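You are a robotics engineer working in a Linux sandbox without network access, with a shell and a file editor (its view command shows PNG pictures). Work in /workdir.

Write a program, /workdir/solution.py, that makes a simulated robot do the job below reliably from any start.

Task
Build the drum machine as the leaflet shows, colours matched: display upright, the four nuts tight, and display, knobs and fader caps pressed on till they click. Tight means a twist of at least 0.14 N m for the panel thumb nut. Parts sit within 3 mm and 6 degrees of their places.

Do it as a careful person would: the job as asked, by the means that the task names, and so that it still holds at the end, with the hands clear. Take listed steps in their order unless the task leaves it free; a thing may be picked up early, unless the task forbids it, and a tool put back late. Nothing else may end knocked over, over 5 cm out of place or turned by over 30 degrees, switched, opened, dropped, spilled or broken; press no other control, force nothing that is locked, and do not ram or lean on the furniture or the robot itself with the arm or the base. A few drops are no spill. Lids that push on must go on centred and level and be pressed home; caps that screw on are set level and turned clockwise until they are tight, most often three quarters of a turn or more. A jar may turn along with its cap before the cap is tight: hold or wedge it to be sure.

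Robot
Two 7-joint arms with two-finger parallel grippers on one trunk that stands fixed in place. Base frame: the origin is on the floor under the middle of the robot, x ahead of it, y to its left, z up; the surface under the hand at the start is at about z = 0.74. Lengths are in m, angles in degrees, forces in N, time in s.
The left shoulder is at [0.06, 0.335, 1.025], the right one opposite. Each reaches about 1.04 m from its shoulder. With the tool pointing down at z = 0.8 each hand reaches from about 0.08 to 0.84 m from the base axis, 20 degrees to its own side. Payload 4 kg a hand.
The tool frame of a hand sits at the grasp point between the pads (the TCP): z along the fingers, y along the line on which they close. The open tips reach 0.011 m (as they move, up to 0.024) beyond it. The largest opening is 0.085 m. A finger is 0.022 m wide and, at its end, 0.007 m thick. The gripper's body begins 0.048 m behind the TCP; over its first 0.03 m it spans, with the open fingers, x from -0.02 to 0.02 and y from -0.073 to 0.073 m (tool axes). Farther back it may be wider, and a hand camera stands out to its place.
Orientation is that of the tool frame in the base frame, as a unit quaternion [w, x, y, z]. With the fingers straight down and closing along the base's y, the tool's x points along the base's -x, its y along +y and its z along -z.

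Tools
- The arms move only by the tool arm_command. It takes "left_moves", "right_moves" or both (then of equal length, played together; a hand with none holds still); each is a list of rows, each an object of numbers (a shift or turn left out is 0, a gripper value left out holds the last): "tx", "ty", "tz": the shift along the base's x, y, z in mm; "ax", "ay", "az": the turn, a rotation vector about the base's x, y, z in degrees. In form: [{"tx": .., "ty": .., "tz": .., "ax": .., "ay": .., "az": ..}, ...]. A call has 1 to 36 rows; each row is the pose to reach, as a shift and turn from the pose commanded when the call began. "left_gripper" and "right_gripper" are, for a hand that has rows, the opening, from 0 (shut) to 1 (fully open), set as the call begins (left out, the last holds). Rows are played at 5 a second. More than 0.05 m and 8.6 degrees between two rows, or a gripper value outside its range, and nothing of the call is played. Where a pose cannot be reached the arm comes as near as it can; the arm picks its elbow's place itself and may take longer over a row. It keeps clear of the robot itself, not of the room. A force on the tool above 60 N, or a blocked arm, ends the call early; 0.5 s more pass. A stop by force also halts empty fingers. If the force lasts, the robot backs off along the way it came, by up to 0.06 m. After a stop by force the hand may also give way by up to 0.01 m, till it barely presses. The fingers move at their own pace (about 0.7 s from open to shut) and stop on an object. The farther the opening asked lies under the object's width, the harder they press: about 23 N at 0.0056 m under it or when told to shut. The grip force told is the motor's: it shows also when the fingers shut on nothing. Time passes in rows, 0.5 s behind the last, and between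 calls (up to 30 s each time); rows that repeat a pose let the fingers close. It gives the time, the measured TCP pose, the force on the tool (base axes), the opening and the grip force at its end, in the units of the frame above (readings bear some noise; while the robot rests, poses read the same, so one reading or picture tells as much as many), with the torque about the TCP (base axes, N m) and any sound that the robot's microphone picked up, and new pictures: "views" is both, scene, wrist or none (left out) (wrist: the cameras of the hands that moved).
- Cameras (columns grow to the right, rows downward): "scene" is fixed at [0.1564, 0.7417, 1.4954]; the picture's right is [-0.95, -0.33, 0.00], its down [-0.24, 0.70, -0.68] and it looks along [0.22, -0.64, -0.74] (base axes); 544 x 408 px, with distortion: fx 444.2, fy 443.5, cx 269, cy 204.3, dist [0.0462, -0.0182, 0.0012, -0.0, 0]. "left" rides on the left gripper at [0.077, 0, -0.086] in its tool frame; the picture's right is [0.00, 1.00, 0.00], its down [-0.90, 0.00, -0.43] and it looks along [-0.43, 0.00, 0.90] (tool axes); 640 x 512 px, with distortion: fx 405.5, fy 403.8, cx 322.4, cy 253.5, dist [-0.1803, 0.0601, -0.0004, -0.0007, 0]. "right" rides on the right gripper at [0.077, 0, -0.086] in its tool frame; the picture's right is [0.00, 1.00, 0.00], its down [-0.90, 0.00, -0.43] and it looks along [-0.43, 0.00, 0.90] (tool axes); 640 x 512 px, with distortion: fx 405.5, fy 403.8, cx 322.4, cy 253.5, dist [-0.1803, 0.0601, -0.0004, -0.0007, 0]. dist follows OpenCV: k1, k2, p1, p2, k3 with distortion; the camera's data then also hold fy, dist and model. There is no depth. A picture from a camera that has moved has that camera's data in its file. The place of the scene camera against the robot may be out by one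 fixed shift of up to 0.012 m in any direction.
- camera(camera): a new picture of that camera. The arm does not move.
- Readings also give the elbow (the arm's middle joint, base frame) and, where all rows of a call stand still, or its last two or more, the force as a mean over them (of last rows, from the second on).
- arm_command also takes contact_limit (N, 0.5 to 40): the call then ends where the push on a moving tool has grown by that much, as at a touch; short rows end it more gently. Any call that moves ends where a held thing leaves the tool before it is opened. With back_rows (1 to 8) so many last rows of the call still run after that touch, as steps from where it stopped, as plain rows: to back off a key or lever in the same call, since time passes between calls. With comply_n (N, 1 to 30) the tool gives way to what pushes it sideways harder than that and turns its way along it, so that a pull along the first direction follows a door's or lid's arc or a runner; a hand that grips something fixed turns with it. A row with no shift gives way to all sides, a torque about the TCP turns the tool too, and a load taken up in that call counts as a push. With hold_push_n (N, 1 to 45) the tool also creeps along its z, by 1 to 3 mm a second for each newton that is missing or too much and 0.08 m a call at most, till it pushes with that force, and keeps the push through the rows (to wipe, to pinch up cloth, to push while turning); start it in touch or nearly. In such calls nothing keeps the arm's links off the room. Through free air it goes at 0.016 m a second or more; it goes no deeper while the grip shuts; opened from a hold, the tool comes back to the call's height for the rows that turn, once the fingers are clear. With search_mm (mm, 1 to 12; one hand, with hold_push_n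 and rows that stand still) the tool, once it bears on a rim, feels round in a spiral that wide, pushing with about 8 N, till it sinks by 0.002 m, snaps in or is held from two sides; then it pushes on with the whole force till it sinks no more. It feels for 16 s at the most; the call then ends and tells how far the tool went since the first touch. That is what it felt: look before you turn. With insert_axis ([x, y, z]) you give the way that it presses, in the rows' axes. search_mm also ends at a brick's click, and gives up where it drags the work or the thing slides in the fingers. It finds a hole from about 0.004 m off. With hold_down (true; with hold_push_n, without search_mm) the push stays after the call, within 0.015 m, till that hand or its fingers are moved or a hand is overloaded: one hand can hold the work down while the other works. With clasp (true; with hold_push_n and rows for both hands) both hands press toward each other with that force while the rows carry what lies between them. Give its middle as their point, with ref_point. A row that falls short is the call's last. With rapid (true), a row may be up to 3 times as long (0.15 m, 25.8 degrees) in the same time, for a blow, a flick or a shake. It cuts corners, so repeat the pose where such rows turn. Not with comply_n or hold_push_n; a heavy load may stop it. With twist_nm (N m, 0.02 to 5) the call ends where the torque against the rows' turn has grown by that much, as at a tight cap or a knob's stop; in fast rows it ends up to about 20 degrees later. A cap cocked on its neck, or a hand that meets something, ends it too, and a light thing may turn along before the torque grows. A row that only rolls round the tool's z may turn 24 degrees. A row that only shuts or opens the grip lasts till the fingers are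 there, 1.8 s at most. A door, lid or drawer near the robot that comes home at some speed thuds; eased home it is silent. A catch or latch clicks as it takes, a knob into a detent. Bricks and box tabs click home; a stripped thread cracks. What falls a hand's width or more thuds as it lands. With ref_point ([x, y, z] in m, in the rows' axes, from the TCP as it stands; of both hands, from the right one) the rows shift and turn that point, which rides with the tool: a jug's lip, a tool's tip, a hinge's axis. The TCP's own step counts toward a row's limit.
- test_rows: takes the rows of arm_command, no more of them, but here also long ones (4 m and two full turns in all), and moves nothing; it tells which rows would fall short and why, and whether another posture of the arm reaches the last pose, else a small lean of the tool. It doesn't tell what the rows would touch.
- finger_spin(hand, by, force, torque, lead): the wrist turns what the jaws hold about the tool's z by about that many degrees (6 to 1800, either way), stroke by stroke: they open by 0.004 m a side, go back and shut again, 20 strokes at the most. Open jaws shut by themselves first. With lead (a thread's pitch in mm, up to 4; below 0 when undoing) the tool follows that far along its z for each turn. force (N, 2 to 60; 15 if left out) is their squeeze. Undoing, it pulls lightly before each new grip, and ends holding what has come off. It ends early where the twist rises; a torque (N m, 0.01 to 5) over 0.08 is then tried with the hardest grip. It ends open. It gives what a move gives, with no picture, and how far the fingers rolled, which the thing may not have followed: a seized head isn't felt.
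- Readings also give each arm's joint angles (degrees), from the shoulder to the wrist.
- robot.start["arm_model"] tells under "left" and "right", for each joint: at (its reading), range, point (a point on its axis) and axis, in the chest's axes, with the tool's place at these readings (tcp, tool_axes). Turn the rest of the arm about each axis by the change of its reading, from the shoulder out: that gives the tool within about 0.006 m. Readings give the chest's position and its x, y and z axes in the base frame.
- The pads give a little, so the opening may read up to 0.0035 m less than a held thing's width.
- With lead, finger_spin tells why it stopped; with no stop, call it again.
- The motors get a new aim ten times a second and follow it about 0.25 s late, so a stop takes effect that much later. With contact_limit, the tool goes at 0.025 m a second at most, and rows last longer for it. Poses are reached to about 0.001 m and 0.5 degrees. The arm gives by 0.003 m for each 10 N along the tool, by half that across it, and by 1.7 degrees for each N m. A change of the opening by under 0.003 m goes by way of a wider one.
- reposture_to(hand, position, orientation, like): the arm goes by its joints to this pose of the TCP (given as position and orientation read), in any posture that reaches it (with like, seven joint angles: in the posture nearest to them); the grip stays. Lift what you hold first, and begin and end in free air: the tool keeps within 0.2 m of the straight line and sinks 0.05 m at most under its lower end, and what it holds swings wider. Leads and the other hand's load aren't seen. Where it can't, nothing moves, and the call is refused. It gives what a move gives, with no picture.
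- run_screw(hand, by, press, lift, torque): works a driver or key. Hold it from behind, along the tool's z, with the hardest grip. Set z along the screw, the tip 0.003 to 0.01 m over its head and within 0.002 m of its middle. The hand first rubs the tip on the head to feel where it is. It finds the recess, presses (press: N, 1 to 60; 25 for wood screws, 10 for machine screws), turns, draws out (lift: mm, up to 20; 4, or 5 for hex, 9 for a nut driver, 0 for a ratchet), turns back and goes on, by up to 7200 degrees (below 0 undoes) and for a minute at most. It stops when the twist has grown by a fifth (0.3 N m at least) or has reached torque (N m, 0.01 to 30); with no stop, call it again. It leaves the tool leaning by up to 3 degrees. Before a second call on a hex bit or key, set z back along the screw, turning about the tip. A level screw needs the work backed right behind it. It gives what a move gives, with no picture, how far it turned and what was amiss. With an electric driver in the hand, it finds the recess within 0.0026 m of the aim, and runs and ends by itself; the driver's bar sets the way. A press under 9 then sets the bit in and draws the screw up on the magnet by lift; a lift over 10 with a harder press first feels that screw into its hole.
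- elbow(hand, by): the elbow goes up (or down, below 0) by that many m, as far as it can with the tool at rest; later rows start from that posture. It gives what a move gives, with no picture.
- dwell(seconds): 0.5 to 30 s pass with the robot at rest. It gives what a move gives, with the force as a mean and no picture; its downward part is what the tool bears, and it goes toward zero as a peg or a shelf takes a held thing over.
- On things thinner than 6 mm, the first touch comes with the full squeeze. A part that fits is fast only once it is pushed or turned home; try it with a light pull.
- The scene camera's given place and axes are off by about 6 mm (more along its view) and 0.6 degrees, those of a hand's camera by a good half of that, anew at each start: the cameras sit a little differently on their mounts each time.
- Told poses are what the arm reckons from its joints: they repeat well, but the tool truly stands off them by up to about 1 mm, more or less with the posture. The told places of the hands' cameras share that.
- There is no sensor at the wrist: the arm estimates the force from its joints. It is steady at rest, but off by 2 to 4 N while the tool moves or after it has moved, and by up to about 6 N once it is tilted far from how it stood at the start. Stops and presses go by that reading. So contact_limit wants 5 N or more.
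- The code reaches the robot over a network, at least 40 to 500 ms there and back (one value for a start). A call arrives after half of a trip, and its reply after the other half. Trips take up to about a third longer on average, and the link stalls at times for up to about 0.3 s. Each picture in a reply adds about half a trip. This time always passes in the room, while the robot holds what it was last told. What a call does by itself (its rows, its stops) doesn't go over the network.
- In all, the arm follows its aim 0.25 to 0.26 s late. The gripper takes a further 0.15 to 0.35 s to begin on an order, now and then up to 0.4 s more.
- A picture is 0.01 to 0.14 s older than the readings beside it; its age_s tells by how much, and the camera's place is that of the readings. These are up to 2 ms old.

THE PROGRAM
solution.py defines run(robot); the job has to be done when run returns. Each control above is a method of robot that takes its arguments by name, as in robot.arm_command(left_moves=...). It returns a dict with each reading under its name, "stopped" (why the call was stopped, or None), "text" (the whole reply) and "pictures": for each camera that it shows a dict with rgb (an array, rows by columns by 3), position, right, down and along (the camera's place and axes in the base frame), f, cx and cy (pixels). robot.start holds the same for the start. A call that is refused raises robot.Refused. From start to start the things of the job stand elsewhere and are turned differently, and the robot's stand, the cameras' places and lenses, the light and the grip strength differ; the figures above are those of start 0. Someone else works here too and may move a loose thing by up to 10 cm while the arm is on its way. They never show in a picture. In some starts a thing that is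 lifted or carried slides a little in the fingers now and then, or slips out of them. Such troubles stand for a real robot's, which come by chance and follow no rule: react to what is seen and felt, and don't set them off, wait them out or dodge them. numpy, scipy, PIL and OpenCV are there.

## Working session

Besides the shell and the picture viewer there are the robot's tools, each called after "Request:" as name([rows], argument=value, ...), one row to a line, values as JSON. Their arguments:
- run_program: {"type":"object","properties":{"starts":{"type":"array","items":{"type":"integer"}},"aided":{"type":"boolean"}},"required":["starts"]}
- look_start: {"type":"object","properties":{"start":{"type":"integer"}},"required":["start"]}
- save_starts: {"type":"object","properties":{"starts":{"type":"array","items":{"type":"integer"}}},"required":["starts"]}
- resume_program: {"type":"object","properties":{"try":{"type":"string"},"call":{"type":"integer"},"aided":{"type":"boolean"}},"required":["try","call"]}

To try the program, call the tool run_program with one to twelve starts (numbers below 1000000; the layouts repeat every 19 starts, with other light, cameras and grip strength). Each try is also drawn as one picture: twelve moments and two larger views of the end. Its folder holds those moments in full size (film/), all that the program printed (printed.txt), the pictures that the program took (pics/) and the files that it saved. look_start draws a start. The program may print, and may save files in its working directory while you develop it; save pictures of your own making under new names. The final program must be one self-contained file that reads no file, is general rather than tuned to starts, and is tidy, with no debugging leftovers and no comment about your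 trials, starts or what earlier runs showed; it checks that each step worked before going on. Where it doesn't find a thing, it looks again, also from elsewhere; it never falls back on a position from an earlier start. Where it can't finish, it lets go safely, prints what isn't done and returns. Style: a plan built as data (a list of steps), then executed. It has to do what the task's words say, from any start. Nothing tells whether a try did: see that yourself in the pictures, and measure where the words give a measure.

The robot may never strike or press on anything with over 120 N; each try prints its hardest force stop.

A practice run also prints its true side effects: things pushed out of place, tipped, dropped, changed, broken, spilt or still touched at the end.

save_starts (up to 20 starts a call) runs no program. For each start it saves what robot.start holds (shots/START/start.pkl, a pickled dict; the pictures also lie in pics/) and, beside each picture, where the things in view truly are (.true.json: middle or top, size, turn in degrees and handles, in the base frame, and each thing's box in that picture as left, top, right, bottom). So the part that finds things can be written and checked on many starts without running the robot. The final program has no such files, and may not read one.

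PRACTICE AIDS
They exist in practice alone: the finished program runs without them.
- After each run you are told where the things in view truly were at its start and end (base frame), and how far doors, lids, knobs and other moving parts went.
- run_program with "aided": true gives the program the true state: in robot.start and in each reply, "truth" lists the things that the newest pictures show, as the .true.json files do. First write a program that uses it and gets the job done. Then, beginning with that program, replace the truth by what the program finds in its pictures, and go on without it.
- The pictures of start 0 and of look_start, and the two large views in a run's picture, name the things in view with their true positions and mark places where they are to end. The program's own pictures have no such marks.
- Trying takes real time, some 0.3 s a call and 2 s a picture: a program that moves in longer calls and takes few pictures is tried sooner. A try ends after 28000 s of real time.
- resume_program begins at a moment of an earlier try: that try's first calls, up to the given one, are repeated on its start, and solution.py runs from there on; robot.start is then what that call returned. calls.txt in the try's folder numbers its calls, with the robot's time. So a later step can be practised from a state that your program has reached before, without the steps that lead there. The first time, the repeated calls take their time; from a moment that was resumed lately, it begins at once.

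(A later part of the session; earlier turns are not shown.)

```bash
cd /workdir && cat src/30_camera.py src/40_bench.py
```

```text
# ---------------------------------------------------------------- pictures and model fitting

class View:
    """One picture of a hand camera, with the camera's place and the fingers that stand in it."""

    def __init__(self, picture, arm):
        self.arm, self.rgb = arm, picture["rgb"]
        self.lens = np.array([[picture["f"], 0, picture["cx"]], [0, picture["fy"], picture["cy"]], [0, 0, 1]])
        self.dist = np.array(picture["dist"], float)
        self.told = camera_frame(picture)
        self.fingers = finger_shape(arm.width)
        self.tone = cv2.GaussianBlur(16 * np.sqrt(self.rgb.astype(np.float32) + 4), (0, 0), 0.6)

    @property
    def tool(self):
        return self.told @ inverse(self.arm.mount)

    @property
    def pose(self):
        return self.told @ self.arm.mount_error

    @property
    def eye(self):
        return self.pose[:3, 3]

    @cached_property
    def clear(self):
        """The pixels that the gripper leaves free."""
        mask = np.ones(self.rgb.shape[:2], np.uint8)
        for solid in self.fingers.solids:
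            ends = carry(inverse(self.pose) @ self.tool, solid.corners)
            points = (ends[:, None, None] + (ends[None] - ends[:, None])[:, :, None] * np.linspace(0, 1, 9)[:, None]).reshape(-1, 3)
            points = points[np.linalg.norm(points[:, :2], axis=1) < 1.5 * points[:, 2]]
            cv2.fillConvexPoly(mask, cv2.convexHull(self.pixels(points).round().astype(np.int32)), 0)
        return cv2.erode(mask, np.ones((9, 9), np.uint8)) > 0

    @cached_property
    def balanced(self):
        return balance(self.rgb, self.clear, self.arm.cast)

    @cached_property
    def labels(self):
        return label_colours(*self.balanced) * (self.clear & (self.rgb.min(2) < GLARE))

    def refresh(self):
        """Drops what was worked out before the camera was calibrated."""
        for name in ("clear", "balanced", "labels"):
            vars(self).pop(name, None)

    def pixels(self, points):
        """Pixels of points that are given in the camera's frame."""
        x, y = np.moveaxis(points[..., :2] / np.maximum(points[..., 2:], 1e-3), -1, 0)
        k1, k2, p1, p2, k3 = self.dist
        r = x * x + y * y
        gain = 1 + r * (k1 + r * (k2 + r * k3))
        bent = np.stack([x * gain + 2 * p1 * x * y + p2 * (r + 2 * x * x), y * gain + p1 * (r + 2 * y * y) + 2 * p2 * x * y], -1)
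        return bent * self.lens.diagonal()[:2] + self.lens[:2, 2]

    def project(self, points):
        return self.pixels(carry(inverse(self.pose), points))

    def rays(self, pixels):
        flat = cv2.undistortPointsIter(np.asarray(pixels, float).reshape(-1, 1, 2), self.lens, self.dist, None, None,
                                       (cv2.TERM_CRITERIA_COUNT, 20, 0))[:, 0]
        return unit(np.c_[flat, np.ones(len(flat))]) @ self.pose[:3, :3].T

    def on_level(self, pixels, z):
        rays = self.rays(pixels)
        return self.eye + rays * (z - self.eye[2]) / np.minimum(rays[:, 2:], -1e-3)

    def aside(self, kind, pose, meant):
        """The way from where a part is meant to be to this pose, less the line of sight, along which one picture tells little."""
        way, sight = carry(pose - meant, kind.middle), unit(carry(meant, kind.middle) - self.eye)
        return way - sight * (sight @ way)

    def in_frame(self, pixels, margin=4):
        size = np.array(self.rgb.shape[1::-1])
        return ((pixels > margin) & (pixels < size - 1 - margin)).all(-1)

    def shows(self, points):
        """Which points lie in the picture and not behind a finger."""
        to_tool = inverse(self.tool)
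        return self.in_frame(self.project(points)) & ~self.fingers.hidden(carry(to_tool, points), carry(to_tool, self.eye))

    def labels_at(self, points):
        seen = carry(inverse(self.pose), points)
        pixels = self.pixels(seen)
        inside = self.in_frame(pixels, 1) & (seen[..., 2] > 0.02)
        column, row = np.moveaxis(np.where(inside[..., None], pixels, 0).round().astype(int), -1, 0)
        return self.labels[row, column] * inside

    def sample(self, image, pixels):
        pixels = pixels.astype(np.float32)
        return cv2.remap(image, pixels[..., 0], pixels[..., 1], cv2.INTER_CUBIC, borderMode=cv2.BORDER_REPLICATE)

    def edges(self, shape, pose, reach, cover=()):
        """Where the picture has edges within `reach` pixels of those of the posed shape."""
        index, outline = shape.visible(carry(inverse(pose), self.eye))
        points = carry(pose, shape.points[index])
        keep = self.in_frame(self.project(points)) if shape is self.fingers else self.shows(points)
        for thing in cover:
            keep &= ~thing.covers(points, self.eye)
        index, outline, points = index[keep], outline[keep], points[keep]
        if not len(index):
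            return Edges(self, np.zeros((0, 3)), np.zeros((0, 2)), np.zeros((0, 2)), np.zeros(0), outline)
        pixels = self.project(points)
        along = unit(self.project(points + 1e-4 * shape.along[index] @ pose[:3, :3].T) - pixels)
        across = along[:, ::-1] * [-1, 1]
        steps = np.arange(-reach - 1, reach + 1.01, 0.5)
        line = pixels[:, None] + steps[:, None] * across[:, None]
        profile = sum(self.sample(self.tone, line + k * along[:, None]) for k in (-1, 0, 1)) / 3
        slope = np.linalg.norm(profile[:, 2:] - profile[:, :-2], axis=2)
        before, here, after, steps = slope[:, :-2], slope[:, 1:-1], slope[:, 2:], steps[2:-2]
        merit = np.where((here >= before) & (here > after), np.minimum(here, 25) * np.exp(-(steps / reach) ** 2), 0)
        best = np.arange(len(index)), merit.argmax(1)
        weight = np.clip((here[best] - 4) / 12, 0, 1) * (merit[best] > 0)
        fine = 0.25 * (before - after)[best] / np.minimum((before - 2 * here + after)[best], -1e-6)
        offset = np.where(weight > 0, steps[best[1]] + fine, 0)
        return Edges(self, shape.points[index], pixels + offset[:, None] * across, across, weight, outline)


@dataclass
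class Edges:
    view: View
    points: np.ndarray
    found: np.ndarray
    across: np.ndarray
    weight: np.ndarray
    outline: np.ndarray

    def misses(self, pose, camera=None):
        seen = carry(inverse(self.view.pose if camera is None else camera) @ pose, self.points)
        return ((self.view.pixels(seen) - self.found) * self.across).sum(1)


def camera_frame(picture):
    u, _, vt = np.linalg.svd(np.c_[picture["right"], picture["down"], picture["along"]])
    return frame(u @ vt, picture["position"])


def robust_step(misses, weight, scale, stiffness, drift=0.0):
    """One Gauss-Newton step that discounts outliers; `stiffness` pulls `drift` back to zero."""
    count = len(stiffness)
    start = misses(np.zeros(count))
    slopes = np.stack([(misses(probe) - start) / 1e-5 for probe in 1e-5 * np.eye(count)], 1)
    step = np.zeros(count)
    for _ in range(4):
        weighted = slopes.T * (weight / (1 + ((start + slopes @ step) / scale) ** 2))
        step = -np.linalg.solve(weighted @ slopes + np.diag(stiffness), weighted @ start + stiffness * drift)
    return step


FREE = np.array([1e4, 1e4, 1e4, 200, 200, 200])
FLAT = np.array([1e4, 1e4, 1e12, 1e10, 1e10, 200])
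LEVEL = np.array([1e4, 1e4, 1e4, 1e10, 1e10, 200])
BETWEEN_JAWS = np.array([1e4, 1e4, 1e4, 1e10, 200, 1e10])
WIDE_FIT, CLOSE_FIT = (14, 10, 7, 5, 3, 2, 1.5), (6, 4, 3, 2, 1.5)


def track(views, shape, pose, reaches, stiffness=FREE, cover=(), pivot=None):
    """Fits the shape's edges to the pictures; gives the pose and the share of its edges that were found there.

    The stiffness holds along the axes of `pivot`, or else along the shape's own. `cover` are things that may hide it.
    """
    lever = np.eye(4) if pivot is None else inverse(pose) @ pivot

    def moved(step):
        return nudge(pose @ lever, step) @ inverse(lever)

    for reach in reaches:
        found = [view.edges(shape, pose, reach, cover) for view in views]
        weight = np.concatenate([e.weight for e in found])
        if weight.sum() < 8:
            return pose, 0.0
        pose = moved(robust_step(lambda step: np.concatenate([e.misses(moved(step)) for e in found]), weight, reach / 3, stiffness))
    misses = np.concatenate([e.misses(pose) for e in found])
    return pose, float(np.mean(weight * np.exp(-0.5 * (misses / 0.7) ** 2)))


def calibrate(arm, views, shape, poses, height):
    """Finds how the hand's camera truly sits on its mount, from its own fingers and one thing seen from several sides.

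    `poses` are the fits of that thing in the single pictures; it lies at about this height. Gives its pose in all of them together.
    """
    stiffness = np.r_[[5e3] * 3, [2e3] * 3, FREE + [0, 0, 1e8, 0, 0, 0], [2e8] * 3, [5e5] * 3]
    pose, slack = poses[0], np.zeros(6)
    things = [view.edges(shape, own, 1.5) for view, own in zip(views, poses)]
    for count, reach in enumerate((16, 12, 8, 5, 3, 2, 1.5, 1.5)):
        if count > 3:
            things = [view.edges(shape, pose, reach) for view in views]
        fingers = [view.edges(view.fingers, nudge(view.tool, slack), reach) for view in views]

        def misses(step):
            error, moved = nudge(arm.mount_error, step[:6]), nudge(pose, step[6:12])
            return np.concatenate([e.misses(moved, e.view.told @ error) for e in things] +
                                  [e.misses(nudge(e.view.tool, slack + step[12:]), e.view.told @ error) for e in fingers])

        weight = np.concatenate([e.weight for e in things] + [e.weight * e.outline for e in fingers])
        rise = pose[2, 3] - height
        drift = np.r_[twist_of(arm.mount_error), Z * rise * (abs(rise) < 0.004), np.zeros(3), slack]
        step = robust_step(misses, weight, reach / 3, stiffness, drift)
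        arm.mount_error, pose, slack = nudge(arm.mount_error, step[:6]), nudge(pose, step[6:12]), slack + step[12:]
    return pose


# ---------------------------------------------------------------- what is known of the bench

AREA = np.array([[0.10, -0.75], [1.00, 0.85]])


def lattice(low, high, step):
    """Points (rows along x, columns along y) that cover a rectangle, at height 0."""
    xs, ys = (np.arange(a, b, step) for a, b in zip(low, high))
    return np.stack(np.broadcast_arrays(xs[:, None], ys[None], 0.0), -1)


def disc(diameter):
    return cv2.getStructuringElement(cv2.MORPH_ELLIPSE, (int(diameter) | 1,) * 2)


def cleaned(mask, close=1, trim=1):
    mask = cv2.morphologyEx(mask.astype(np.uint8), cv2.MORPH_CLOSE, disc(close))
    return cv2.morphologyEx(mask, cv2.MORPH_OPEN, disc(trim)) > 0


def patches(mask):
    """The connected patches of a mask, the largest first."""
    count, names, stats, _ = cv2.connectedComponentsWithStats(mask.astype(np.uint8), connectivity=4)
    return [names == k for k in 1 + np.argsort(-stats[1:, cv2.CC_STAT_AREA])]


def tally(points, readings):
    """For each point, in how many pictures it has each label."""
    votes = np.zeros(points.shape[:-1] + (len(LABELS),), np.float32)
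    for labels in readings:
        votes += labels[..., None] == LABELS
    votes[..., UNSEEN] = 0.1
    return votes


def rectangle(points, z):
    """The pose (x along the long side, pointing to the robot's right) and the sides of the rectangle round the points."""
    corners = cv2.boxPoints(cv2.minAreaRect((points[:, :2] / MM).astype(np.float32))) * MM
    long, short = sorted((corners[1] - corners[0], corners[2] - corners[1]), key=lambda side: -side @ side)
    yaw = np.degrees(np.arctan2(long[1], long[0])) % 180 - 180
    return frame(turn(Z, yaw), (*corners.mean(0), z)), np.linalg.norm([long, short], axis=1)


def footprints(kind, points, share):
    """The few poses in which a large thing's outline holds most of its colour, and least of it lies round about."""
    step = points[1, 0, 0] - points[0, 0, 0]
    offsets = lattice([-56 * step] * 2, [56.5 * step] * 2, step)
    yaws, scores = np.arange(-180, 0, 3), []
    for yaw in yaws:
        beyond = (np.abs(offsets @ turn(Z, yaw))[..., :2] - kind.size[:2] / 2).max(-1)
        inner, ring = beyond < 0, (beyond >= 0) & (beyond < 0.03)
        scores.append(cv2.filter2D(share, -1, (inner / inner.sum() - 0.6 * ring / ring.sum()).astype(np.float32)))
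    score, yaw = np.max(scores, 0), yaws[np.argmax(scores, 0)]
    for _ in range(3):
        cell = np.unravel_index(score.argmax(), score.shape)
        yield frame(turn(Z, yaw[cell]), points[cell])
        score[np.linalg.norm(points - points[cell], axis=-1) < 0.06] = -1


class Bench:
    STEP = 0.003

    def __init__(self):
        self.table = 0.74
        self.mat, self.ends, self.clutter = None, None, None
        self.large, self.rests, self.parts = {}, {}, []
        self.front = np.eye(4)      # turns the case's axes so that its lettered wall is the front one

    def overview(self, views, z):
        points = lattice(*AREA, self.STEP) + Z * z
        return points, tally(points, (view.labels_at(points) for view in views))

    def find_table(self, views):
        """Finds the mat, the table's edges, and where other large things stand on the table."""
        points, votes = self.overview(views, self.table + MAT_HEIGHT)
        labels = votes.argmax(-1)
        found = patches(cleaned(labels == BLUE_MAT, 1, 2))
        if not found:
            raise Setback("the mat is not in sight")
        pose, _ = rectangle(points[found[0]], self.table + MAT_HEIGHT)
        self.mat = Thing(MAT, track(views, MAT.shape, pose, WIDE_FIT[1:], FLAT)[0])
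        inside = carry(inverse(self.mat.pose), points)[..., :2]
        half = MAT.size[:2] / 2
        self.ends = np.zeros((2, 2))
        for axis, (side, sign) in itertools.product((0, 1), enumerate((-1, 1))):
            beyond = sign * inside[..., axis] - half[axis]
            band = (np.abs(inside[..., 1 - axis]) < half[1 - axis]) & (beyond > 0.006) & (labels != UNSEEN)
            strip = (beyond[band] / self.STEP).astype(int)
            bare = np.flatnonzero(np.bincount(strip, labels[band] == BLACK, 1) > 0.6 * np.bincount(strip, None, 1))
            self.ends[side, axis] = sign * (half[axis] + (bare[0] * self.STEP if len(bare) else 1.0))
        other = (votes[..., WOOD] < 0.5 * votes.sum(-1)) & self.on_table(points, 0.01) & ~self.mat.spans(points, 0.012)
        self.clutter = cleaned(cleaned(other, 1, 3), 7, 17)

    def on_table(self, points, margin=0.0):
        inside = carry(inverse(self.mat.pose), points)[..., :2]
        return ((inside > self.ends[0] + margin) & (inside < self.ends[1] - margin)).all(-1)

    def is_cluttered(self, points):
        cells = np.clip(((points[..., :2] - AREA[0]) / self.STEP).round().astype(int), 0, np.array(self.clutter.shape) - 1)
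        return self.clutter[cells[..., 0], cells[..., 1]]

    def find_large(self, kind, views):
        """Finds case, board or panel by colour and size, and by its edges how it lies."""
        thing, rise = self.large.get(kind), 0.015 * (kind is CASE)
        z = thing.pose[2, 3] if thing else self.mat.pose[2, 3] + 0.015 - rise
        points, votes = self.overview(views, z + rise)
        share = votes[..., kind.colours].sum(-1) / votes.sum(-1) * (self.on_table(points, 0.005) & self.mat.spans(points, 0.1))
        nudges = list(itertools.product((0, -0.005, 0.005), (0, -0.005, 0.005), (0,) if kind is CASE else (0, 180)))
        starts = (pose @ frame(turn(Z, yaw), (x, y, -rise)) for pose in footprints(kind, points, share) for x, y, yaw in nudges)
        best, score = None, 0.33
        for pose in itertools.chain([thing.pose] if thing else [], starts):
            view = max(views, key=lambda view: view.shows(carry(pose, kind.shape.points[::20])).sum())
            fit = track([view], kind.shape, pose, WIDE_FIT[1:], FLAT if kind is CASE else FREE, self.near(thing) if thing else ())
            best, score = fit if fit[1] > score else (best, score)
            if score > 0.6:
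                break
        if best is None:
            raise Setback(f"the {kind.name} is not in sight")
        if thing is None:
            self.large[kind] = Thing(kind, best)
            self.rests.update({kind: Thing(RAILS[kind], level(best))} if kind in RAILS else {})
        elif kind is CASE and gap(best, thing.pose)[1] > 90:
            self.relocate(thing, best @ frame(turn(Z, 180)))
        else:
            self.relocate(thing, level(best) if thing.fitted else best)

    def known(self, without=None):
        return [thing for thing in [*self.large.values(), *self.parts] if thing.kind and thing is not without]

    def near(self, thing):
        """The known things that may stand before this one in a picture."""
        return [other for other in self.known(thing) if other.spans(thing.place, 0.04) or (thing.kind and thing.spans(other.place, 0.04))]

    @property
    def assembly(self):
        """The case and what has been fitted to it."""
        return [thing for thing in self.known() if thing.fitted or thing.kind is CASE]

    @property
    def deck(self):
        """The uppermost of case, board and panel in the assembly."""
        return max((thing for thing in self.assembly if thing.kind not in SMALL_KINDS), key=lambda thing: thing.pose[2, 3])

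    @property
    def ceiling(self):
        """The height of the tallest thing on the mat."""
        return max([self.table + 0.053] + [carry(thing.pose, thing.kind.shape.corners)[:, 2].max() for thing in self.known()])

    def relocate(self, thing, pose):
        """Gives the thing a new pose; what is joined to it goes along."""
        change = pose @ inverse(thing.pose)
        for other in self.assembly if thing in self.assembly else [thing]:
            other.pose = change @ other.pose

    def follow(self, thing, views, leeway, held=()):
        """Brings the pose of a large thing up to date with these pictures; tells whether they show it within the leeway."""
        reaches, standing = WIDE_FIT if leeway > 0.005 else WIDE_FIT[2:], thing in self.assembly
        pose, score = track(views, thing.kind.shape, thing.pose, reaches, LEVEL if standing else FREE, [*held, *self.near(thing)])
        found = score > 0.38 and gap(pose, thing.pose)[0] < leeway and not (standing and abs(pose[2, 3] - thing.pose[2, 3]) > 0.0035)
        if found:
            self.relocate(thing, pose)
        return found

    def floor(self, points, margin=0.0):
        """The height of the flat thing that a small part would lie on at these points."""
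        heights = np.where(self.mat.spans(points, margin), self.mat.pose[2, 3], self.table)
        for thing in self.large.values():
            heights = np.where(thing.spans(points, margin), np.maximum(heights, thing.pose[2, 3]), heights)
        return heights

    def sunk(self, points, margin=-0.003):
        """How far the deepest of these points lies under the floor."""
        return (self.floor(points, margin) - points[:, 2]).max()

    def evidence(self, view, points, without=None):
        """The labels at these points, with all plain ground as BLUE_MAT and all that is accounted for as UNSEEN."""
        flat = points.reshape(-1, 3)
        labels = view.labels_at(flat)

        def beyond(points, z):
            return points + (points - view.eye) * ((z - points[:, 2]) / (points[:, 2] - view.eye[2]))[:, None]

        labels[labels == WOOD] = BLUE_MAT
        labels[(labels <= BLACK) & ~self.on_table(beyond(flat, self.table), 0.002)] = UNSEEN
        for thing in self.known(without):
            index = np.flatnonzero((labels != BLUE_MAT) & (labels != UNSEEN) & thing.spans(flat, 0.05))
            here, shape = flat[index], thing.kind.shape
            ground = beyond(here, self.floor(here) + 0.0003)
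            if thing.kind in RAILS:
                plain = np.isin(labels[index], thing.kind.colours + (OTHER,))
                labels[index[plain & thing.covers(beyond(here, self.table), view.eye)]] = BLUE_MAT
                covered = thing.covers(beyond(here, thing.pose[2, 3] - 0.0004), view.eye, shape.solids[1:] + shape.marks)
                covered &= thing.pose[2, 3] > ground[:, 2] - 0.004
                covered |= thing.covers(ground, view.eye, shape.solids[1:])
            else:
                covered = thing.covers(ground, view.eye)
            if thing.kind is CASE:
                covered &= np.isin(labels[index], CASE.colours + (CREAM,)) | (thing.spans(here, -0.005) & (thing is self.deck))
            elif thing.kind in SMALL_KINDS:
                covered &= (labels[index] < BLACK) | (np.abs(labels[index].astype(int) - thing.colour) < 2)
            labels[index[covered]] = UNSEEN
        return labels.reshape(points.shape[:-1])

    def spot_parts(self, views, low, high, step):
        """Notes each patch of colour in this rectangle that nothing known accounts for."""
        points = lattice(low, high, step)
        points[..., 2] = self.floor(points) + 0.009
        votes = tally(points, (self.evidence(view, points) for view in views))
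        seen = votes[..., OTHER:].sum(-1)
        raised = (votes[..., BLUE_MAT] < 0.5 * seen) & self.on_table(points, -0.008) & ~self.is_cluttered(points)
        raised &= self.mat.spans(points, 0.16)
        colours = np.where(votes[..., RED:].sum(-1) >= 0.3 * seen, RED + votes[..., RED:].argmax(-1), BLACK)

        def judged(part):
            cell = tuple(((part.place[:2] - low) / step).round().astype(int))
            return all(5 <= k < size - 5 for k, size in zip(cell, seen.shape)) and seen[cell] > 0

        self.parts = [part for part in self.parts if part.kind or not judged(part)]
        for colour in range(BLACK, BLUE + 1):
            for patch in patches(cleaned(raised & (colours == colour), 0.002 / step, 0.007 / step)):
                breadth = np.sqrt(patch.sum()) * step
                share = votes[patch][:, colour].sum() / seen[patch].sum()
                part = Thing(None, shift(*points[patch].mean(0)), colour, breadth)
                long, short = rectangle(points[patch], 0)[1]
                if 0.009 < breadth < 0.07 and long < 3 * short and share > 0.2 and judged(part):
                    self.parts.append(part)
```

```bash
cd /workdir && cat src/42_recognise.py src/45_relief.py src/50_arm.py
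```

```text
# ---------------------------------------------------------------- telling what a small part is, and how it lies

@cache
def attitudes(kind):
    """Rotations spread over all the ways in which a part can lie."""
    spins = [0] if kind.turns is None else range(0, min(180, 360 // len(kind.turns)), 15)
    found = []
    for slope in np.linspace(0, 180, 9)[:9 if kind in (PAD, NUT) else 5]:
        for bearing in np.linspace(0, 360, max(1, round(16 * np.sin(np.radians(slope)))), endpoint=False):
            found += [turn(Z, bearing) @ turn(Y, slope) @ turn(Z, spin) for spin in spins]
    return np.array(found)


def lookalikes(kind, pose):
    """The poses in which the part fills about the same room."""
    turns = {PAD: [], NUT: [(X, 180)], KNOB: [(X, 180)], CAP: [(X, 180)],
             DISPLAY: [(X, 180), (Y, 180), (Z, 180), (X, 90), (X, -90), (Y + Z, 180), (Y - Z, 180)]}[kind]
    return [pose] + [pose @ shift(*kind.middle) @ frame(turn(*about)) @ shift(*-kind.middle) for about in turns]


def signs_seen(views, kind, pose):
    """From -1 to 1: how well the marks on the part's top and underside agree with this pose."""
    agreement, weights = 0.0, 0.3
    for view, sign in itertools.product(views, kind.signs):
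        inner, outer = (carry(pose, at_height(patch, sign.z)) for patch in (sign.inner, sign.outer))
        facing = unit(view.eye - inner.mean(0)) @ pose[:3, 2] * (1 if sign.z else -1)
        if facing > 0.2 and view.shows(np.r_[inner, outer]).all():
            tint, light = view.balanced
            image = np.ascontiguousarray(tint[..., 0]) if sign.redness else light
            first, second = (view.sample(image, view.project(points)[None]).mean() for points in (inner, outer))
            share = (first - second) / sign.contrast if sign.contrast else 1 - abs(first - second) / (0.15 if sign.redness else 0.4)
            agreement += facing * (2 * np.clip(share, 0, 1) - 1)
            weights += facing
    return agreement / weights


class Sighting:
    """What a few close pictures show round one place, each laid out on the level plane through it."""
    STEP, HALF = 0.001, 0.042

    def __init__(self, bench, views, part):
        self.bench, self.views, self.place = bench, views, part.place
        self.low = self.place[:2] - self.HALF
        points = lattice(self.low, self.place[:2] + self.HALF, self.STEP) + Z * self.place[2]
        self.labels = [bench.evidence(view, points, part) for view in views]
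        self.lights = [view.sample(view.balanced[1], view.project(points)) for view in views]
        self.neighbours = bench.near(part)
        self.core = np.linalg.norm(points - self.place, axis=-1) < 0.012

    def colours(self):
        """The colours that fill a fair share of the place."""
        counts = np.bincount(np.concatenate([labels[self.core] for labels in self.labels]), minlength=len(LABELS))
        return [colour for colour in range(BLACK, BLUE + 1) if counts[colour] > 0.12 * counts[OTHER:].sum()]

    def votes(self, kind, colour):
        """For each picture, how much each cell speaks for or against being that part."""
        worth = np.full(len(LABELS), -0.6, np.float32)
        worth[[UNSEEN, OTHER, CREAM, BLUE_MAT]] = 0, 0.1, -0.1, -1
        worth[{NUT: [ORANGE], DISPLAY: [RED, ORANGE]}.get(kind, [BLACK])] = 0.1 if kind in (NUT, DISPLAY) else -0.2
        worth[colour] = 1
        votes = [worth[labels] for labels in self.labels]
        if colour == BLACK:
            for cells, labels, light in zip(votes, self.labels, self.lights):
                cells[labels == BLUE_MAT] = np.clip((-0.8 - light[labels == BLUE_MAT]) / 0.35, -1, 0.6)
        return votes

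    def support(self, votes, corners):
        """The votes within the outline of each of these sets of corners."""
        totals = np.zeros(len(corners))
        for view, cells in zip(self.views, votes):
            rays = corners - view.eye
            flat = view.eye[:2] + rays[..., :2] * (self.place[2] - view.eye[2]) / rays[..., 2:]
            for k, points in enumerate((16 * (flat - self.low)[..., ::-1] / self.STEP).astype(np.int32)):
                mask = cv2.fillConvexPoly(np.zeros_like(cells), cv2.convexHull(points), 1.0, shift=4)
                totals[k] += cells.ravel() @ mask.ravel()
        return totals

    def climb(self, votes, kind, centre, rot, steps):
        """Shifts and turns the part while that gains votes."""
        corners = kind.shape.corners - kind.middle
        for distance, angle in steps:
            moves = [(np.zeros(3), np.eye(3))] + [(axis * distance, np.eye(3)) for axis in (X, Y, Z, -X, -Y, -Z)]
            moves += [(np.zeros(3), turn(axis, angle)) for axis in (X, Y, Z, -X, -Y, -Z) if angle]
            for _ in range(8):
                totals = self.support(votes, np.array([corners @ (spin @ rot).T + centre + way for way, spin in moves]))
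                way, spin = moves[totals.argmax()]
                centre, rot = centre + way, spin @ rot
                if not totals.argmax():
                    break
        return totals.max(), centre, rot

    def outlines(self, kind, colour):
        """A few poses in which the part's outline fits the patch of this colour, with their votes."""
        votes, corners = self.votes(kind, colour), kind.shape.corners - kind.middle
        rots, centre = attitudes(kind), self.place
        some = rots[::1 if kind.turns is None else 5]
        for distance in (0.003, 0.0015):
            rot = some[self.support(votes, corners @ some.transpose(0, 2, 1) + centre).argmax()]
            centre = self.climb(votes, kind, centre, rot, ((distance, 0),))[1]
        totals = self.support(votes, corners @ rots.transpose(0, 2, 1) + centre)
        upright = np.argmax(np.where(rots[:, 2, 2] > 0.99, totals, -np.inf))
        chosen = []
        for k in [upright, *np.argsort(-totals)]:
            if len(chosen) < 4 and all(abs(rots[k][:, 2] @ rots[other][:, 2]) < 0.8 for other in chosen):
                chosen.append(k)
        found = [self.climb(votes, kind, centre, rots[k], ((0.0015, 10), (0.0007, 5))) for k in chosen]
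        found.append(self.climb(votes, kind, centre, rots[upright], ((0.0007, 0),)))
        return [(total, kind, colour, frame(rot, at - rot @ kind.middle)) for total, at, rot in found]

    def judge(self, kind, colour, pose, most):
        """Fits the edges from this pose on; gives a merit and the part."""
        pose, edges = track(self.views, kind.shape, pose, (5, 3, 2, 1.5), FREE, self.neighbours)
        corners = carry(pose, kind.shape.corners)
        filled = self.support(self.votes(kind, colour), corners[None])[0] / most
        off = max(self.bench.sunk(corners), -self.bench.sunk(corners, 0.003))
        merit = filled + edges + 0.25 * signs_seen(self.views, kind, pose) - np.clip((off - 0.0012) / 0.008, 0, 0.35)
        return merit, edges, Thing(kind, pose, colour)

    def verdicts(self):
        guesses = [guess for colour in self.colours() for kind in SMALL_KINDS if colour in kind.colours for guess in self.outlines(kind, colour)]
        most = max((guess[0] for guess in guesses), default=0)
        verdicts, tried = [], []
        for total, kind, colour, guess in sorted(guesses, key=lambda guess: -guess[0]):
            for pose in lookalikes(kind, guess) if total > max(0.8 * most, 60 * len(self.views)) else ():
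                if not any(kind is other and alike(kind, pose, earlier, 0.002, 9) for other, earlier in tried):
                    tried.append((kind, pose))
                    verdicts.append(self.judge(kind, colour, pose, most))
        return sorted(verdicts, key=lambda verdict: -verdict[0])

    def recognise(self):
        """The small part that explains the pictures best, or None; and whether that is beyond doubt."""
        verdicts = self.verdicts()
        if not verdicts:
            return None, not self.colours()
        merit, edges, part = verdicts[0]
        if merit < 1.1 or edges < 0.24:
            return None, False
        rivals = [other for other, _, rival in verdicts if rival.kind is not part.kind or not alike(part.kind, part.pose, rival.pose, 0.003, 12)]
        pose = squared_up(part.kind, part.pose)
        part.pose = shift(z=np.clip(self.bench.sunk(carry(pose, part.kind.shape.corners)), 0, 0.002)) @ pose
        part.breadth = np.sqrt(part.kind.size[:2].prod())
        return part, edges > 0.35 and merit - max(rivals, default=0) > 0.15


def squared_up(kind, pose):
    """The pose set level if it nearly is; a round part is also turned so that its x is level."""
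    if tilt(pose) < 7:
        rot = level(pose)[:3, :3]
    elif kind.turns is None:
        across = unit(np.cross(Z, pose[:3, 2]))
        rot = np.c_[across, np.cross(pose[:3, 2], across), pose[:3, 2]]
    else:
        rot = pose[:3, :3]
    return frame(rot, carry(pose, kind.middle) - rot @ kind.middle)


def alike(kind, a, b, distance, angle):
    """Whether two poses of a part differ by no more than this, its symmetry aside."""
    if kind.turns is None:
        off = tilt(inverse(a) @ b)
    else:
        off = min(gap(a @ frame(turn(Z, spin)), b)[1] for spin in kind.turns)
    return off < angle and np.linalg.norm(carry(a, kind.middle) - carry(b, kind.middle)) < distance


# ---------------------------------------------------------------- room for the hand

class Relief:
    """The height of all that is known, seen from above, with a cell for each mm."""

    def __init__(self, bench, without=None, bold=False):
        size = tuple(((AREA[1] - AREA[0]) / MM).round().astype(int)[::-1])
        slope = 2 * bench.STEP * cv2.distanceTransform(bench.clutter.astype(np.uint8), cv2.DIST_L2, 3)
        self.heights = bench.table + cv2.resize(np.where(bench.clutter, np.minimum(0.02 + slope, 0.3), 0), size).astype(np.float32)
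        things = [*bench.rests.values(), *bench.known(without)]
        bodies = [carry(thing.pose, solid.corners) for thing in things for solid in thing.kind.shape.solids]
        bodies.append(carry(bench.mat.pose, at_height(MAT_RIM, 0)))
        for part in bench.parts:
            if part.kind is None and part is not without:
                bodies.append(at_height(circle(1.3 * part.breadth / MM + 4), 14) + part.place)
        for corners in sorted(bodies, key=lambda corners: corners[:, 2].max()):
            outline = cv2.convexHull((16 * (corners[:, 1::-1] - AREA[0, ::-1]) / MM).astype(np.int32))
            cv2.fillConvexPoly(self.heights, outline, float(corners[:, 2].max()), shift=4)
        self.close = (cv2.erode if bold else cv2.dilate)(self.heights, disc(3))
        self.wide = cv2.dilate(self.heights, disc(7 if bold else 15))

    def under(self, points, heights):
        cells = np.clip(((points[..., :2] - AREA[0]) / MM).round().astype(int), 0, np.array(heights.shape) - 1)
        return heights[cells[..., 0], cells[..., 1]]

    def clearance(self, tool, width):
        """How far the hand stays over everything at this pose and opening."""
        fingers, body = (carry(tool, points) for points in finger_skins(round(width / MM)))
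        return min((fingers[:, 2] - self.under(fingers, self.close)).min(), (body[:, 2] - self.under(body, self.wide)).min() - 0.004)


# ---------------------------------------------------------------- the arms

DOWN = np.diag([-1.0, 1.0, -1.0])
EASY_POSTURE = np.array([0.0, 30, -15, 90, 0, 60, 0])
ROLL_END = 165
FELL_SHORT = "the arm fell short"


def downward(pos, yaw=0.0, pitch=0.0):
    """A tool pose that points down. At yaw 0 the camera is on the robot's side; a pitch lowers it."""
    return frame(turn(Z, yaw) @ turn(Y, -pitch) @ DOWN, pos)


class Arm:
    def __init__(self, robot, name):
        self.robot, self.name = robot, name
        self.side = 1 if name == "left" else -1
        start, model = robot.start, robot.start["arm_model"][name]
        chest = frame(np.array(start["chest axes"]).T, start["chest position"])
        self.zero, self.limits = np.array(model["at"]), np.array(model["range"])
        self.pivots, self.axes = carry(chest, model["point"]), unit(model["axis"]) @ chest[:3, :3].T
        self.home = chest @ frame(Rotation.from_matrix(np.array(model["tool_axes"]).T).as_matrix(), model["tcp"])
        self.shoulder, self.length = self.pivots[1], np.linalg.norm(self.home[:3, 3] - self.pivots[5])
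        self.solved, self.snaps = {}, 0
        self.barred = []        # places that the wrist has not got to
        self.pairs, self.bias, self.aim = [], np.zeros(3), np.eye(4)
        self.mount_error, self.cast = np.eye(4), np.zeros(2)
        self.read(start)
        self.aim, self.steady = self.pose, 3

    def align(self, told, camera):
        """Fits the camera's place on the tool, and the fixed shift between the told places of the two."""
        self.pairs.append((told, camera))
        slopes = np.concatenate([np.c_[tool[:3, :3], np.eye(3)] for tool, _ in self.pairs] + [np.diag([0, 0, 0, 0.2, 0.2, 1])[3:]])
        ways = np.concatenate([(eye - tool)[:3, 3] for tool, eye in self.pairs] + [np.zeros(3)])
        place, bias = np.linalg.lstsq(slopes, ways, rcond=None)[0].reshape(2, 3)
        rot = Rotation.from_matrix([tool[:3, :3].T @ eye[:3, :3] for tool, eye in self.pairs]).mean().as_matrix()
        self.mount, self.aim, self.bias = frame(rot, place), shift(*bias - self.bias) @ self.aim, bias

    def read(self, reply):
        w, x, y, z = reply[f"{self.name}_orientation"]
        told = frame(Rotation.from_quat([x, y, z, w]).as_matrix(), reply[f"{self.name}_position"])
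        if self.name in reply["pictures"]:
            self.align(told, camera_frame(reply["pictures"][self.name]))
        self.pose = shift(*self.bias) @ told
        self.joints = np.array(reply[f"{self.name}_joint angles"])
        self.force = np.array(reply[f"{self.name}_contact_force"])
        self.width = reply[f"{self.name}_grip_width"]
        self.snaps += any(line.startswith("heard") and ("snap" in line or "click" in line) for line in reply["text"].splitlines())
        self.reply = reply

    def take(self, reply):
        self.read(reply)
        if "left the tool" in reply["text"]:
            self.aim, self.steady = self.pose, 0
            raise Setback("what the hand held has slipped out")

    def call(self, control, **arguments):
        try:
            self.take(getattr(self.robot, control)(**arguments))
        except self.robot.Refused as refusal:
            raise Setback(f"{control} was refused: {refusal}") from None

    def chain(self, joints):
        """The tool's pose, and each joint's pivot and axis, at these joint angles."""
        total, pivots, axes = np.eye(4), [], []
        for pivot, axis, angle in zip(self.pivots, self.axes, np.radians(joints - self.zero)):
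            pivots.append(carry(total, pivot))
            axes.append(total[:3, :3] @ axis)
            rot = cv2.Rodrigues(axis * angle)[0]
            total = total @ frame(rot, pivot - rot @ pivot)
        return total @ self.home, np.array(pivots), np.array(axes)

    def wrist(self, pose):
        return pose[:3, 3] - pose[:3, 2] * self.length

    def stretch(self, pose):
        return np.linalg.norm(self.wrist(pose) - self.shoulder)

    def reaches(self, pose):
        """Whether the wrist is not too far from the shoulder, and keeps off it, off the trunk and off the other arm."""
        x, y, _ = wrist = self.wrist(pose)
        clear = (x > 0.16 or y * self.side > 0.5) and np.hypot(x - self.shoulder[0], y + self.shoulder[1]) > 0.14
        return clear and 0.262 < self.stretch(pose) < 0.722 and all(np.linalg.norm(wrist - other) > 0.06 for other in self.barred)

    def facing(self, point):
        """The yaw that puts the camera on the far side of this point, with the wrist in the middle of its range."""
        return np.degrees(np.arctan2(point[1] - self.shoulder[1], point[0] - self.shoulder[0])) + 180

    def at_ease(self, pose):
        """The pose shifted, on its level, away from the ends of the arm's reach."""
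        way = self.wrist(pose) - self.shoulder
        radius, most = np.linalg.norm(way[:2]), np.sqrt(max(0.12, 0.70 ** 2 - way[2] ** 2))
        return shift(*way[:2] * (np.clip(radius, 0.29, most) / radius - 1)) @ pose

    def solve(self, tip, axis):
        """Joint angles with the elbow up that put the TCP and the tool's z there, and the pose that they give."""
        joints = EASY_POSTURE.copy()
        for count in range(60):
            tool, pivots, axes = self.chain(joints)
            error = np.r_[tip - tool[:3, 3], 0.3 * np.cross(tool[:3, 2], axis)]
            if np.linalg.norm(error) < 3e-4 and count > 8:
                return joints, tool
            swing = axes - np.outer(axes @ tool[:3, 2], tool[:3, 2])
            slopes = np.c_[np.cross(axes, tool[:3, 3] - pivots), 0.3 * swing][:6].T
            solver = slopes.T @ np.linalg.inv(slopes @ slopes.T + 1e-5 * np.eye(6))
            wish = np.radians(EASY_POSTURE - joints)[:6] * [0, 0, 0.5, 0, 0.05, 0] * (count < 12)
            step = solver @ (error - slopes @ wish) + wish
            joints[:6] += np.degrees(step / max(1, np.abs(step).max() / 0.35))
        return None

    def posture(self, pose, reserve=0):
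        """Joint angles that reach the pose well within the limits, and so many degrees more, or None."""
        if not self.reaches(pose):
            return None
        key = tuple((pose[:3, 2:] * [100, 250]).round().ravel())
        if key not in self.solved:
            self.solved[key] = self.solve(pose[:3, 3], pose[:3, 2])
        if self.solved[key] is None:
            return None
        joints, tool = self.solved[key]
        joints = np.r_[joints[:6], self.side * heading(inverse(tool) @ pose)]
        margins = np.array([3, 3, 3, 2, 3, 3, 10]) + reserve
        return joints if ((joints > self.limits[:, 0] + margins) & (joints < self.limits[:, 1] - margins)).all() else None

    @staticmethod
    def is_plain(joints):
        """Whether the elbow is up and the wrist well bent, so that straight moves go smoothly."""
        return joints[1] < 85 and abs(joints[2]) < 100 and abs(joints[4]) < 70 and joints[5] > 12

    def vantage(self, point, distance, yaw, pitch=0.0):
        """The tool pose from which the point shows in the upper, free part of the picture."""
        pose = downward((0, 0, 0), yaw, pitch)
        return shift(*(point - carry(pose @ self.mount, unit([0, -0.2, 1]) * distance))) @ pose

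    def swing_to(self, pose, joints):
        """Goes to the pose by the joints, in the posture nearest to these; gives the reason for a stop, or None."""
        x, y, z, w = Rotation.from_matrix(pose[:3, :3]).as_quat()
        try:
            self.take(self.robot.reposture_to(
                hand=self.name, position=(pose[:3, 3] - self.bias).tolist(), orientation=[w, x, y, z], like=joints.tolist()))
        except self.robot.Refused:
            return FELL_SHORT
        self.aim, self.steady = self.pose, 1
        return self.reply["stopped"]

    def route(self, start, end, joints):
        """Poses between these two that turn the way round for which the wrist has room; `joints` is the last posture."""
        roll = self.side * (joints[6] - self.joints[6])
        unrolled = end @ frame(turn(Z, -roll))

        def between(share):
            return blend(start, unrolled, share) @ frame(turn(Z, roll * share))

        count = int(max(gap(start, end)[0] / 0.045, 20 * gap(start, between(0.05))[1] / 8)) + 1
        return [between(k / count) for k in range(count + 1)]

    def path(self, poses, stride):
        path, last = [], self.aim
        for pose in poses:
            distance, angle = gap(last, pose)
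            only_roll = distance < 5e-4 and last[:3, 2] @ pose[:3, 2] > 1 - 1e-7
            count = int(max(1, np.ceil(distance / stride), np.ceil(angle / (22 if only_roll else 8.4))))
            path += [blend(last, pose, (k + 1) / count) for k in range(count)]
            last = pose
        return path

    def rows(self, path):
        rows, last = [], np.zeros(3)
        for pose in path:
            spin = turn_vector(pose[:3, :3] @ self.aim[:3, :3].T)
            last = min(spin, spin - 360 * unit(spin), key=lambda option: np.linalg.norm(option - last))
            rows.append(dict(zip(("tx", "ty", "tz", "ax", "ay", "az"), np.r_[(pose[:3, 3] - self.aim[:3, 3]) / MM, last].tolist())))
        return rows

    def go(self, *poses, width=None, stride=0.048, look=False, **options):
        """Moves through the poses; gives the reason for a stop, or None."""
        path, stop = self.path(poses or [self.aim], stride), None
        while path and not stop:
            part, path = path[:36], path[36:]
            order = {f"{self.name}_moves": self.rows(part)}
            if width is not None:
                order[f"{self.name}_gripper"] = float(np.clip(width / STROKE, 0, 1))
            if look and not path:
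                order["views"] = "wrist"
            self.call("arm_command", **order, **options)
            stop = self.follow(part[-1], "hold_push_n" in options)
        return stop

    def follow(self, wanted, pressing):
        """Keeps track of the commanded pose, round which the readings scatter; gives the reason for a stop, or None."""
        distance, angle = gap(wanted, self.pose)
        short = not pressing and (distance > (0.009 if self.steady else 0.02) or angle > 4)
        stop = self.reply["stopped"] or (FELL_SHORT if short else None)
        if stop or pressing:
            self.aim, self.steady = self.pose, 0
        elif np.linalg.norm(self.force) > 7:
            self.aim = wanted
        else:
            self.steady = 1 if distance > 0.002 or angle > 1 else min(self.steady + 1, 6)
            self.aim = nudge(wanted, twist_of(inverse(wanted) @ self.pose) / self.steady)
        return stop

    def move(self, *poses, **options):
        """Moves through free air."""
        stop = self.go(*poses, **options)
        if stop:
            raise Setback(stop)

    def feel(self, *poses, stride=0.005):
        """Moves slowly through the poses till it touches something."""
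        for _ in range(2):
            stop = self.go(*poses, stride=stride, contact_limit=9)
            poses = poses[-1:]
            if not stop or gap(self.pose, poses[0])[0] < 0.0015:
                break

    def push(self, force, **options):
        """Presses along the tool with this force."""
        self.go(*[self.aim] * 8, hold_push_n=force, **options)

    def view(self):
        return View(self.reply["pictures"][self.name], self)

    def look(self, pose, **options):
        """Moves to the pose, comes to rest and takes a picture."""
        self.move(pose, pose, pose, look=True, **options)
        return self.view()

    def roll(self, by, **options):
        """Rolls the tool about its z, clockwise as seen from behind; gives the reason for a stop, or None."""
        count = int(abs(by) / 21) + 1
        return self.go(*(self.aim @ frame(turn(Z, by * (k + 1) / count)) for k in range(count)), **options)

    def stroke(self, opening):
        """Turns what lies between the jaws as far as the wrist goes; gives the angle, or 0 if it resists."""
        self.move(width=opening)
        self.roll(-ROLL_END - self.side * self.joints[6])
        self.move(width=0)
        by = min(ROLL_END - self.side * self.joints[6], 2 * ROLL_END)
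        return 0 if self.roll(by, twist_nm=STIFF) else by

    def spin(self, by, torque):
        """Screws on what lies between the jaws; gives the angle, and whether the twist rose to the torque."""
        self.call("finger_spin", hand=self.name, by=by, force=25, torque=torque, lead=THREAD_PITCH)
        self.aim, self.steady = self.pose, 0
        return abs(self.reply.get("fingers rolled", by)), "twist" in (self.reply["stopped"] or "")
```

```bash
cd /workdir && cat src/60_rig.py
```

```text
# ---------------------------------------------------------------- getting about, and looking

class Rig:
    """Both arms at the bench. One works at a time; the other waits at its side."""

    def __init__(self, robot):
        self.bench = Bench()
        self.arms = [Arm(robot, name) for name in HANDS]
        self.parked, self.overview = set(), []
        self.offsets = itertools.cycle([(0.0, 0.0), (0.03, -0.05), (-0.02, 0.05)])
        self.studied, self.decoys = [], []      # places that were looked at closely, and those where nothing was
        self.shunned = []                       # tool poses at which a grip has failed

    def raised(self, pose, extra=0.0):
        """The pose raised till the hand and what it holds clear everything on the mat."""
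        lowest = min(carry(pose, points)[:, 2].min() for points in finger_skins(20))
        return shift(z=max(0.0, self.bench.ceiling + 0.02 + extra - lowest)) @ pose

    def overhead(self, arm, pose, extra=0.0):
        """The pose raised, and drawn back from the leaflet and from the ends of the arm's reach."""
        pose = self.raised(pose, extra)
        if self.bench.mat and pose[2, 3] < self.bench.table + 0.28:
            farthest = max(pose[0, 3], arm.wrist(pose)[0] - 0.05)
            pose = shift(x=min(0.0, self.bench.mat.pose[0, 3] + 0.10 - farthest)) @ pose
        return arm.at_ease(pose)

    def travel(self, arm, pose, **options):
        """Takes the hand up, over everything, and straight down to the pose."""
        joints = arm.posture(pose)
        if joints is None:
            raise Setback("the place is out of reach")
        ending = [self.raised(pose)] * 2 + [blend(self.raised(pose), pose, 0.6)] + [pose] * 3
        stop = FELL_SHORT
        if arm.is_plain(arm.joints) and arm.is_plain(joints):
            way = arm.route(self.overhead(arm, arm.aim), self.overhead(arm, pose), joints)
            stop = arm.go(self.raised(arm.aim), *(self.overhead(arm, step) for step in way), *ending, **options)
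        if stop == FELL_SHORT:
            stop = arm.go(self.raised(arm.aim), self.overhead(arm, arm.aim, 0.06))
            if stop in (None, FELL_SHORT):
                stop = arm.swing_to(self.overhead(arm, pose, 0.06), joints) or arm.go(*ending, **options)
        if stop == FELL_SHORT:
            arm.barred.append(arm.wrist(pose))
        if stop:
            raise Setback(stop)

    def park(self, arm):
        """Takes the hand to the arm's own side, with the elbow out of the other arm's way."""
        if arm not in self.parked:
            pose = downward((0.30, 0.58 * arm.side, self.bench.table + 0.29), 180 + 45 * arm.side)
            self.travel(arm, pose)
            if arm.joints[2] > 30:
                arm.swing_to(pose, arm.posture(pose))
            self.parked.add(arm)

    def look_from(self, arm, pose, width=None):
        """Takes this hand to the pose, with the other out of the way, and gives its picture."""
        for other in self.arms:
            if other is not arm:
                self.park(other)
        self.parked.discard(arm)
        self.travel(arm, pose, width=width, look=True)
        return arm.view()

    def arms_for(self, *points):
        """The arms, the best one for working at these points first."""
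        def strain(arm):
            stretches = np.array([arm.stretch(downward(point + Z * 0.03)) for point in points])
            return 100 * np.maximum(np.abs(stretches - 0.485) - 0.215, 0).sum() + 0.5 * (arm in self.parked) + stretches.mean()
        return sorted(self.arms, key=strain)

    def outlooks(self, point, distance, rolls, arms):
        """An arm, and poses of it that differ by a roll of the wrist and show the point from as many sides."""
        relief = Relief(self.bench)
        for lean, arm, extra in itertools.product((0, -10, 10, -20, 20, -30, 30, -40), arms, (0, 0.02, 0.04, 0.07)):
            middle = downward(point, arm.facing(point), lean) @ shift(z=-distance - extra)
            sense = 1 if arm.side * arm.joints[6] * rolls[0] > 0 else -1
            poses = [middle @ frame(turn(Z, sense * roll)) for roll in rolls]
            if all(arm.posture(pose) is not None and relief.clearance(pose, STROKE) > 0.012 for pose in poses):
                return arm, poses
        raise Setback("no hand can look at that place")

    def look_round(self, point, distance, rolls, arms):
        """Pictures of the point from several sides, each taken when it is asked for."""
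        arm, poses = self.outlooks(point, distance, rolls, arms)
        yield self.look_from(arm, poses[0], STROKE)
        for pose in poses[1:]:
            yield arm.look(pose)

    def survey(self):
        """Takes pictures of the whole working area, each time from a little elsewhere, and finds the large things in them."""
        self.overview, offset = [], next(self.offsets)
        for arm in sorted(self.arms, key=lambda arm: arm in self.parked):
            views = []
            for x, y in ((0.66, 0.14), (0.36, 0.14), (0.36, 0.43), (0.66, 0.43)):
                point = np.array([x + offset[0], arm.side * y + offset[1], self.bench.table])
                views.append(self.look_from(arm, arm.at_ease(arm.vantage(point, 0.43, 180, 0 if x < 0.5 else -20)), STROKE))
            arm.cast = find_cast(views)
            self.overview += views
        self.bench.find_table(self.overview)
        loose = [kind for kind in (BOARD, PANEL, CASE) if self.bench.large.get(kind) not in self.bench.assembly]
        for kind in loose:
            self.bench.find_large(kind, self.overview)
        deck = self.bench.deck
        if not any(deck.spans(self.bench.large[kind].place, 0.05) for kind in loose):
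            self.bench.find_large(deck.kind, self.overview)

    def take_stock(self):
        """Notes where small parts lie in the pictures of the last survey."""
        for view in self.overview:
            view.refresh()
        self.bench.find_table(self.overview)
        self.bench.find_large(self.bench.deck.kind, self.overview)
        self.bench.spot_parts(self.overview, *AREA, 0.002)

    def tune_camera(self, hand):
        """Calibrates that hand's camera on the board or the panel, whichever lies nearer."""
        arm = self.arms[HANDS.index(hand)]
        thing = min((self.bench.large[kind] for kind in RAILS), key=lambda thing: np.linalg.norm(thing.place - arm.shoulder))
        point, views = thing.pose[:3, 3], []
        for roll, distance, pitch in ((-135, 0.14, 0), (-70, 0.12, 15), (0, 0.09, -12), (70, 0.10, 0), (135, 0.13, 15)):
            poses = [downward(point, arm.facing(point), lean) @ frame(turn(Z, roll) @ turn(Y, -pitch)) @ shift(z=-distance)
                     for lean in (0, -10, -20, -30)]
            views += [self.look_from(arm, pose, STROKE) for pose in [pose for pose in poses if arm.posture(pose) is not None][:1]]
        fits = [track([view], thing.kind.shape, thing.pose, (28, 20) + WIDE_FIT) for view in views]
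        good = [(view, pose) for view, (pose, score) in zip(views, fits) if score > 0.45]
        if len(good) < 3 or max(gap(pose, good[0][1])[0] for _, pose in good) > 0.02:
            self.survey()
            raise Setback(f"the {thing.kind.name} is not where it was")
        height = self.bench.mat.pose[2, 3] - RAILS[thing.kind].shape.corners[:, 2].min()
        thing.pose = calibrate(arm, [view for view, _ in good], thing.kind.shape, [pose for _, pose in good], height)
        self.bench.rests[thing.kind].pose = level(thing.pose)

    def measure(self, thing, arms):
        """Looks at a large thing from opposite sides, to learn just where it is now, and where the case under it is."""
        case = self.bench.large[CASE]
        for again in (False, True):
            views = list(self.look_round(thing.pose[:3, 3], 0.13, (-90, 0, 90), arms))
            if self.bench.follow(thing, views, 0.04):
                if thing not in self.bench.assembly and case.spans(thing.place):
                    self.bench.follow(case, views, 0.01)
                return
            if not again:
                self.survey()
        raise Setback(f"the {thing.kind.name} cannot be made out")

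    def search_near(self, point):
        """Looks for small parts round a place where one was moved or dropped."""
        views = list(self.look_round(np.r_[point[:2], self.bench.table], 0.24, (-90, 0, 90), self.arms_for(point)))
        self.bench.spot_parts(views, point[:2] - 0.17, point[:2] + 0.17, 0.0015)

    def study(self, patch, arms):
        """Looks closely at a patch of colour. Gives the part that lies there, which is then known, or None."""
        views, place, deck = [], patch.place, self.bench.deck
        earlier = sum(np.linalg.norm(place - other) < 0.015 for other in self.studied)
        rolls, distance = ((-60, 60, 150), (-125, -5, 115))[earlier % 2], (0.055, 0.07)[earlier // 2 % 2]
        self.studied.append(place)
        self.decoys.append(place)
        for view in self.look_round(place, distance, rolls, arms):
            views.append(view)
            if len(views) > 1:
                if deck.spans(place):
                    self.bench.follow(deck, views, 0.005)
                part, sure = Sighting(self.bench, views, patch).recognise()
                if sure:
                    break
        self.bench.parts.remove(patch)
        if part:
            self.decoys.pop()
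            self.bench.parts = [other for other in self.bench.parts if other.fitted or np.linalg.norm(other.place - part.place) > 0.01]
            self.bench.parts.append(part)
        self.bench.spot_parts(views, place[:2] - 0.06, place[:2] + 0.06, 0.0012)
        if part is None and sure:
            self.decoys.pop()
            self.search_near(place)
            self.decoys.append(place)
        return part

    def suspect(self, place, like):
        """Notes that a part like this one may be at the place, unseen so far."""
        self.decoys.clear()
        self.bench.parts.append(Thing(None, shift(*place), like.colour, like.breadth))

    def is_decoy(self, part):
        """Whether this is a patch at which close looks from all sides have found nothing."""
        return part.kind is None and sum(np.linalg.norm(part.place - decoy) < 0.008 for decoy in self.decoys) > 1

    def candidates(self, kind, colour, goal, leeway):
        """The loose parts and patches that may be such a part, the likeliest and nearest first."""
        def unlikeness(part):
            if part.kind:
                return -1 if part.kind is kind and part.colour == colour else np.inf
            if self.is_decoy(part):
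                return np.inf
            return 3 * abs(np.log(part.breadth / np.sqrt(kind.size[:2].prod()))) + 2 * (part.colour != colour)

        parts = [part for part in self.bench.parts if not part.fitted and unlikeness(part) < leeway]
        return sorted(parts, key=lambda part: unlikeness(part) + np.linalg.norm(part.place - goal))

    def find(self, kind, colour, goal):
        """A loose part of this kind and colour, looked at closely. Looks again, and from elsewhere, till there is one."""
        looks = [], [], [partial(self.search_near, goal)], [self.decoys.clear, self.survey, self.take_stock]
        for leeway, actions in zip((1.3, 2.5, 2.5, 6.0), looks):
            for action in actions:
                action()
            for _ in range(10):
                parts = self.candidates(kind, colour, goal, leeway)
                if not parts:
                    break
                if parts[0].kind:
                    return parts[0]
                self.study(parts[0], self.arms_for(parts[0].place, goal))
        raise Setback(f"no {kind.name} of that colour is in sight")

    def lettering(self, case):
        """Whether the wall that is the front one in this pose of the case bears the name."""
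        first, last, y, z = NAME_ON_CASE
        wall = carry(case, at_height(np.c_[np.arange(first, last, 0.5), np.full(2 * (last - first), y)], z))
        before = wall.mean(0) - 0.05 * case[:3, 1]
        for view in self.look_round(before, 0.075, (-130, -40, 40, 130), self.arms_for(before)):
            if unit(view.eye - wall.mean(0)) @ -case[:3, 1] > 0.3 and view.shows(wall).mean() > 0.7:
                light = view.sample(view.balanced[1], view.project(wall[view.shows(wall)])[None])[0]
                return np.median(np.ptp(np.lib.stride_tricks.sliding_window_view(light, 14), axis=1)) > 0.22
        raise Setback("the wall of the case cannot be seen")
```

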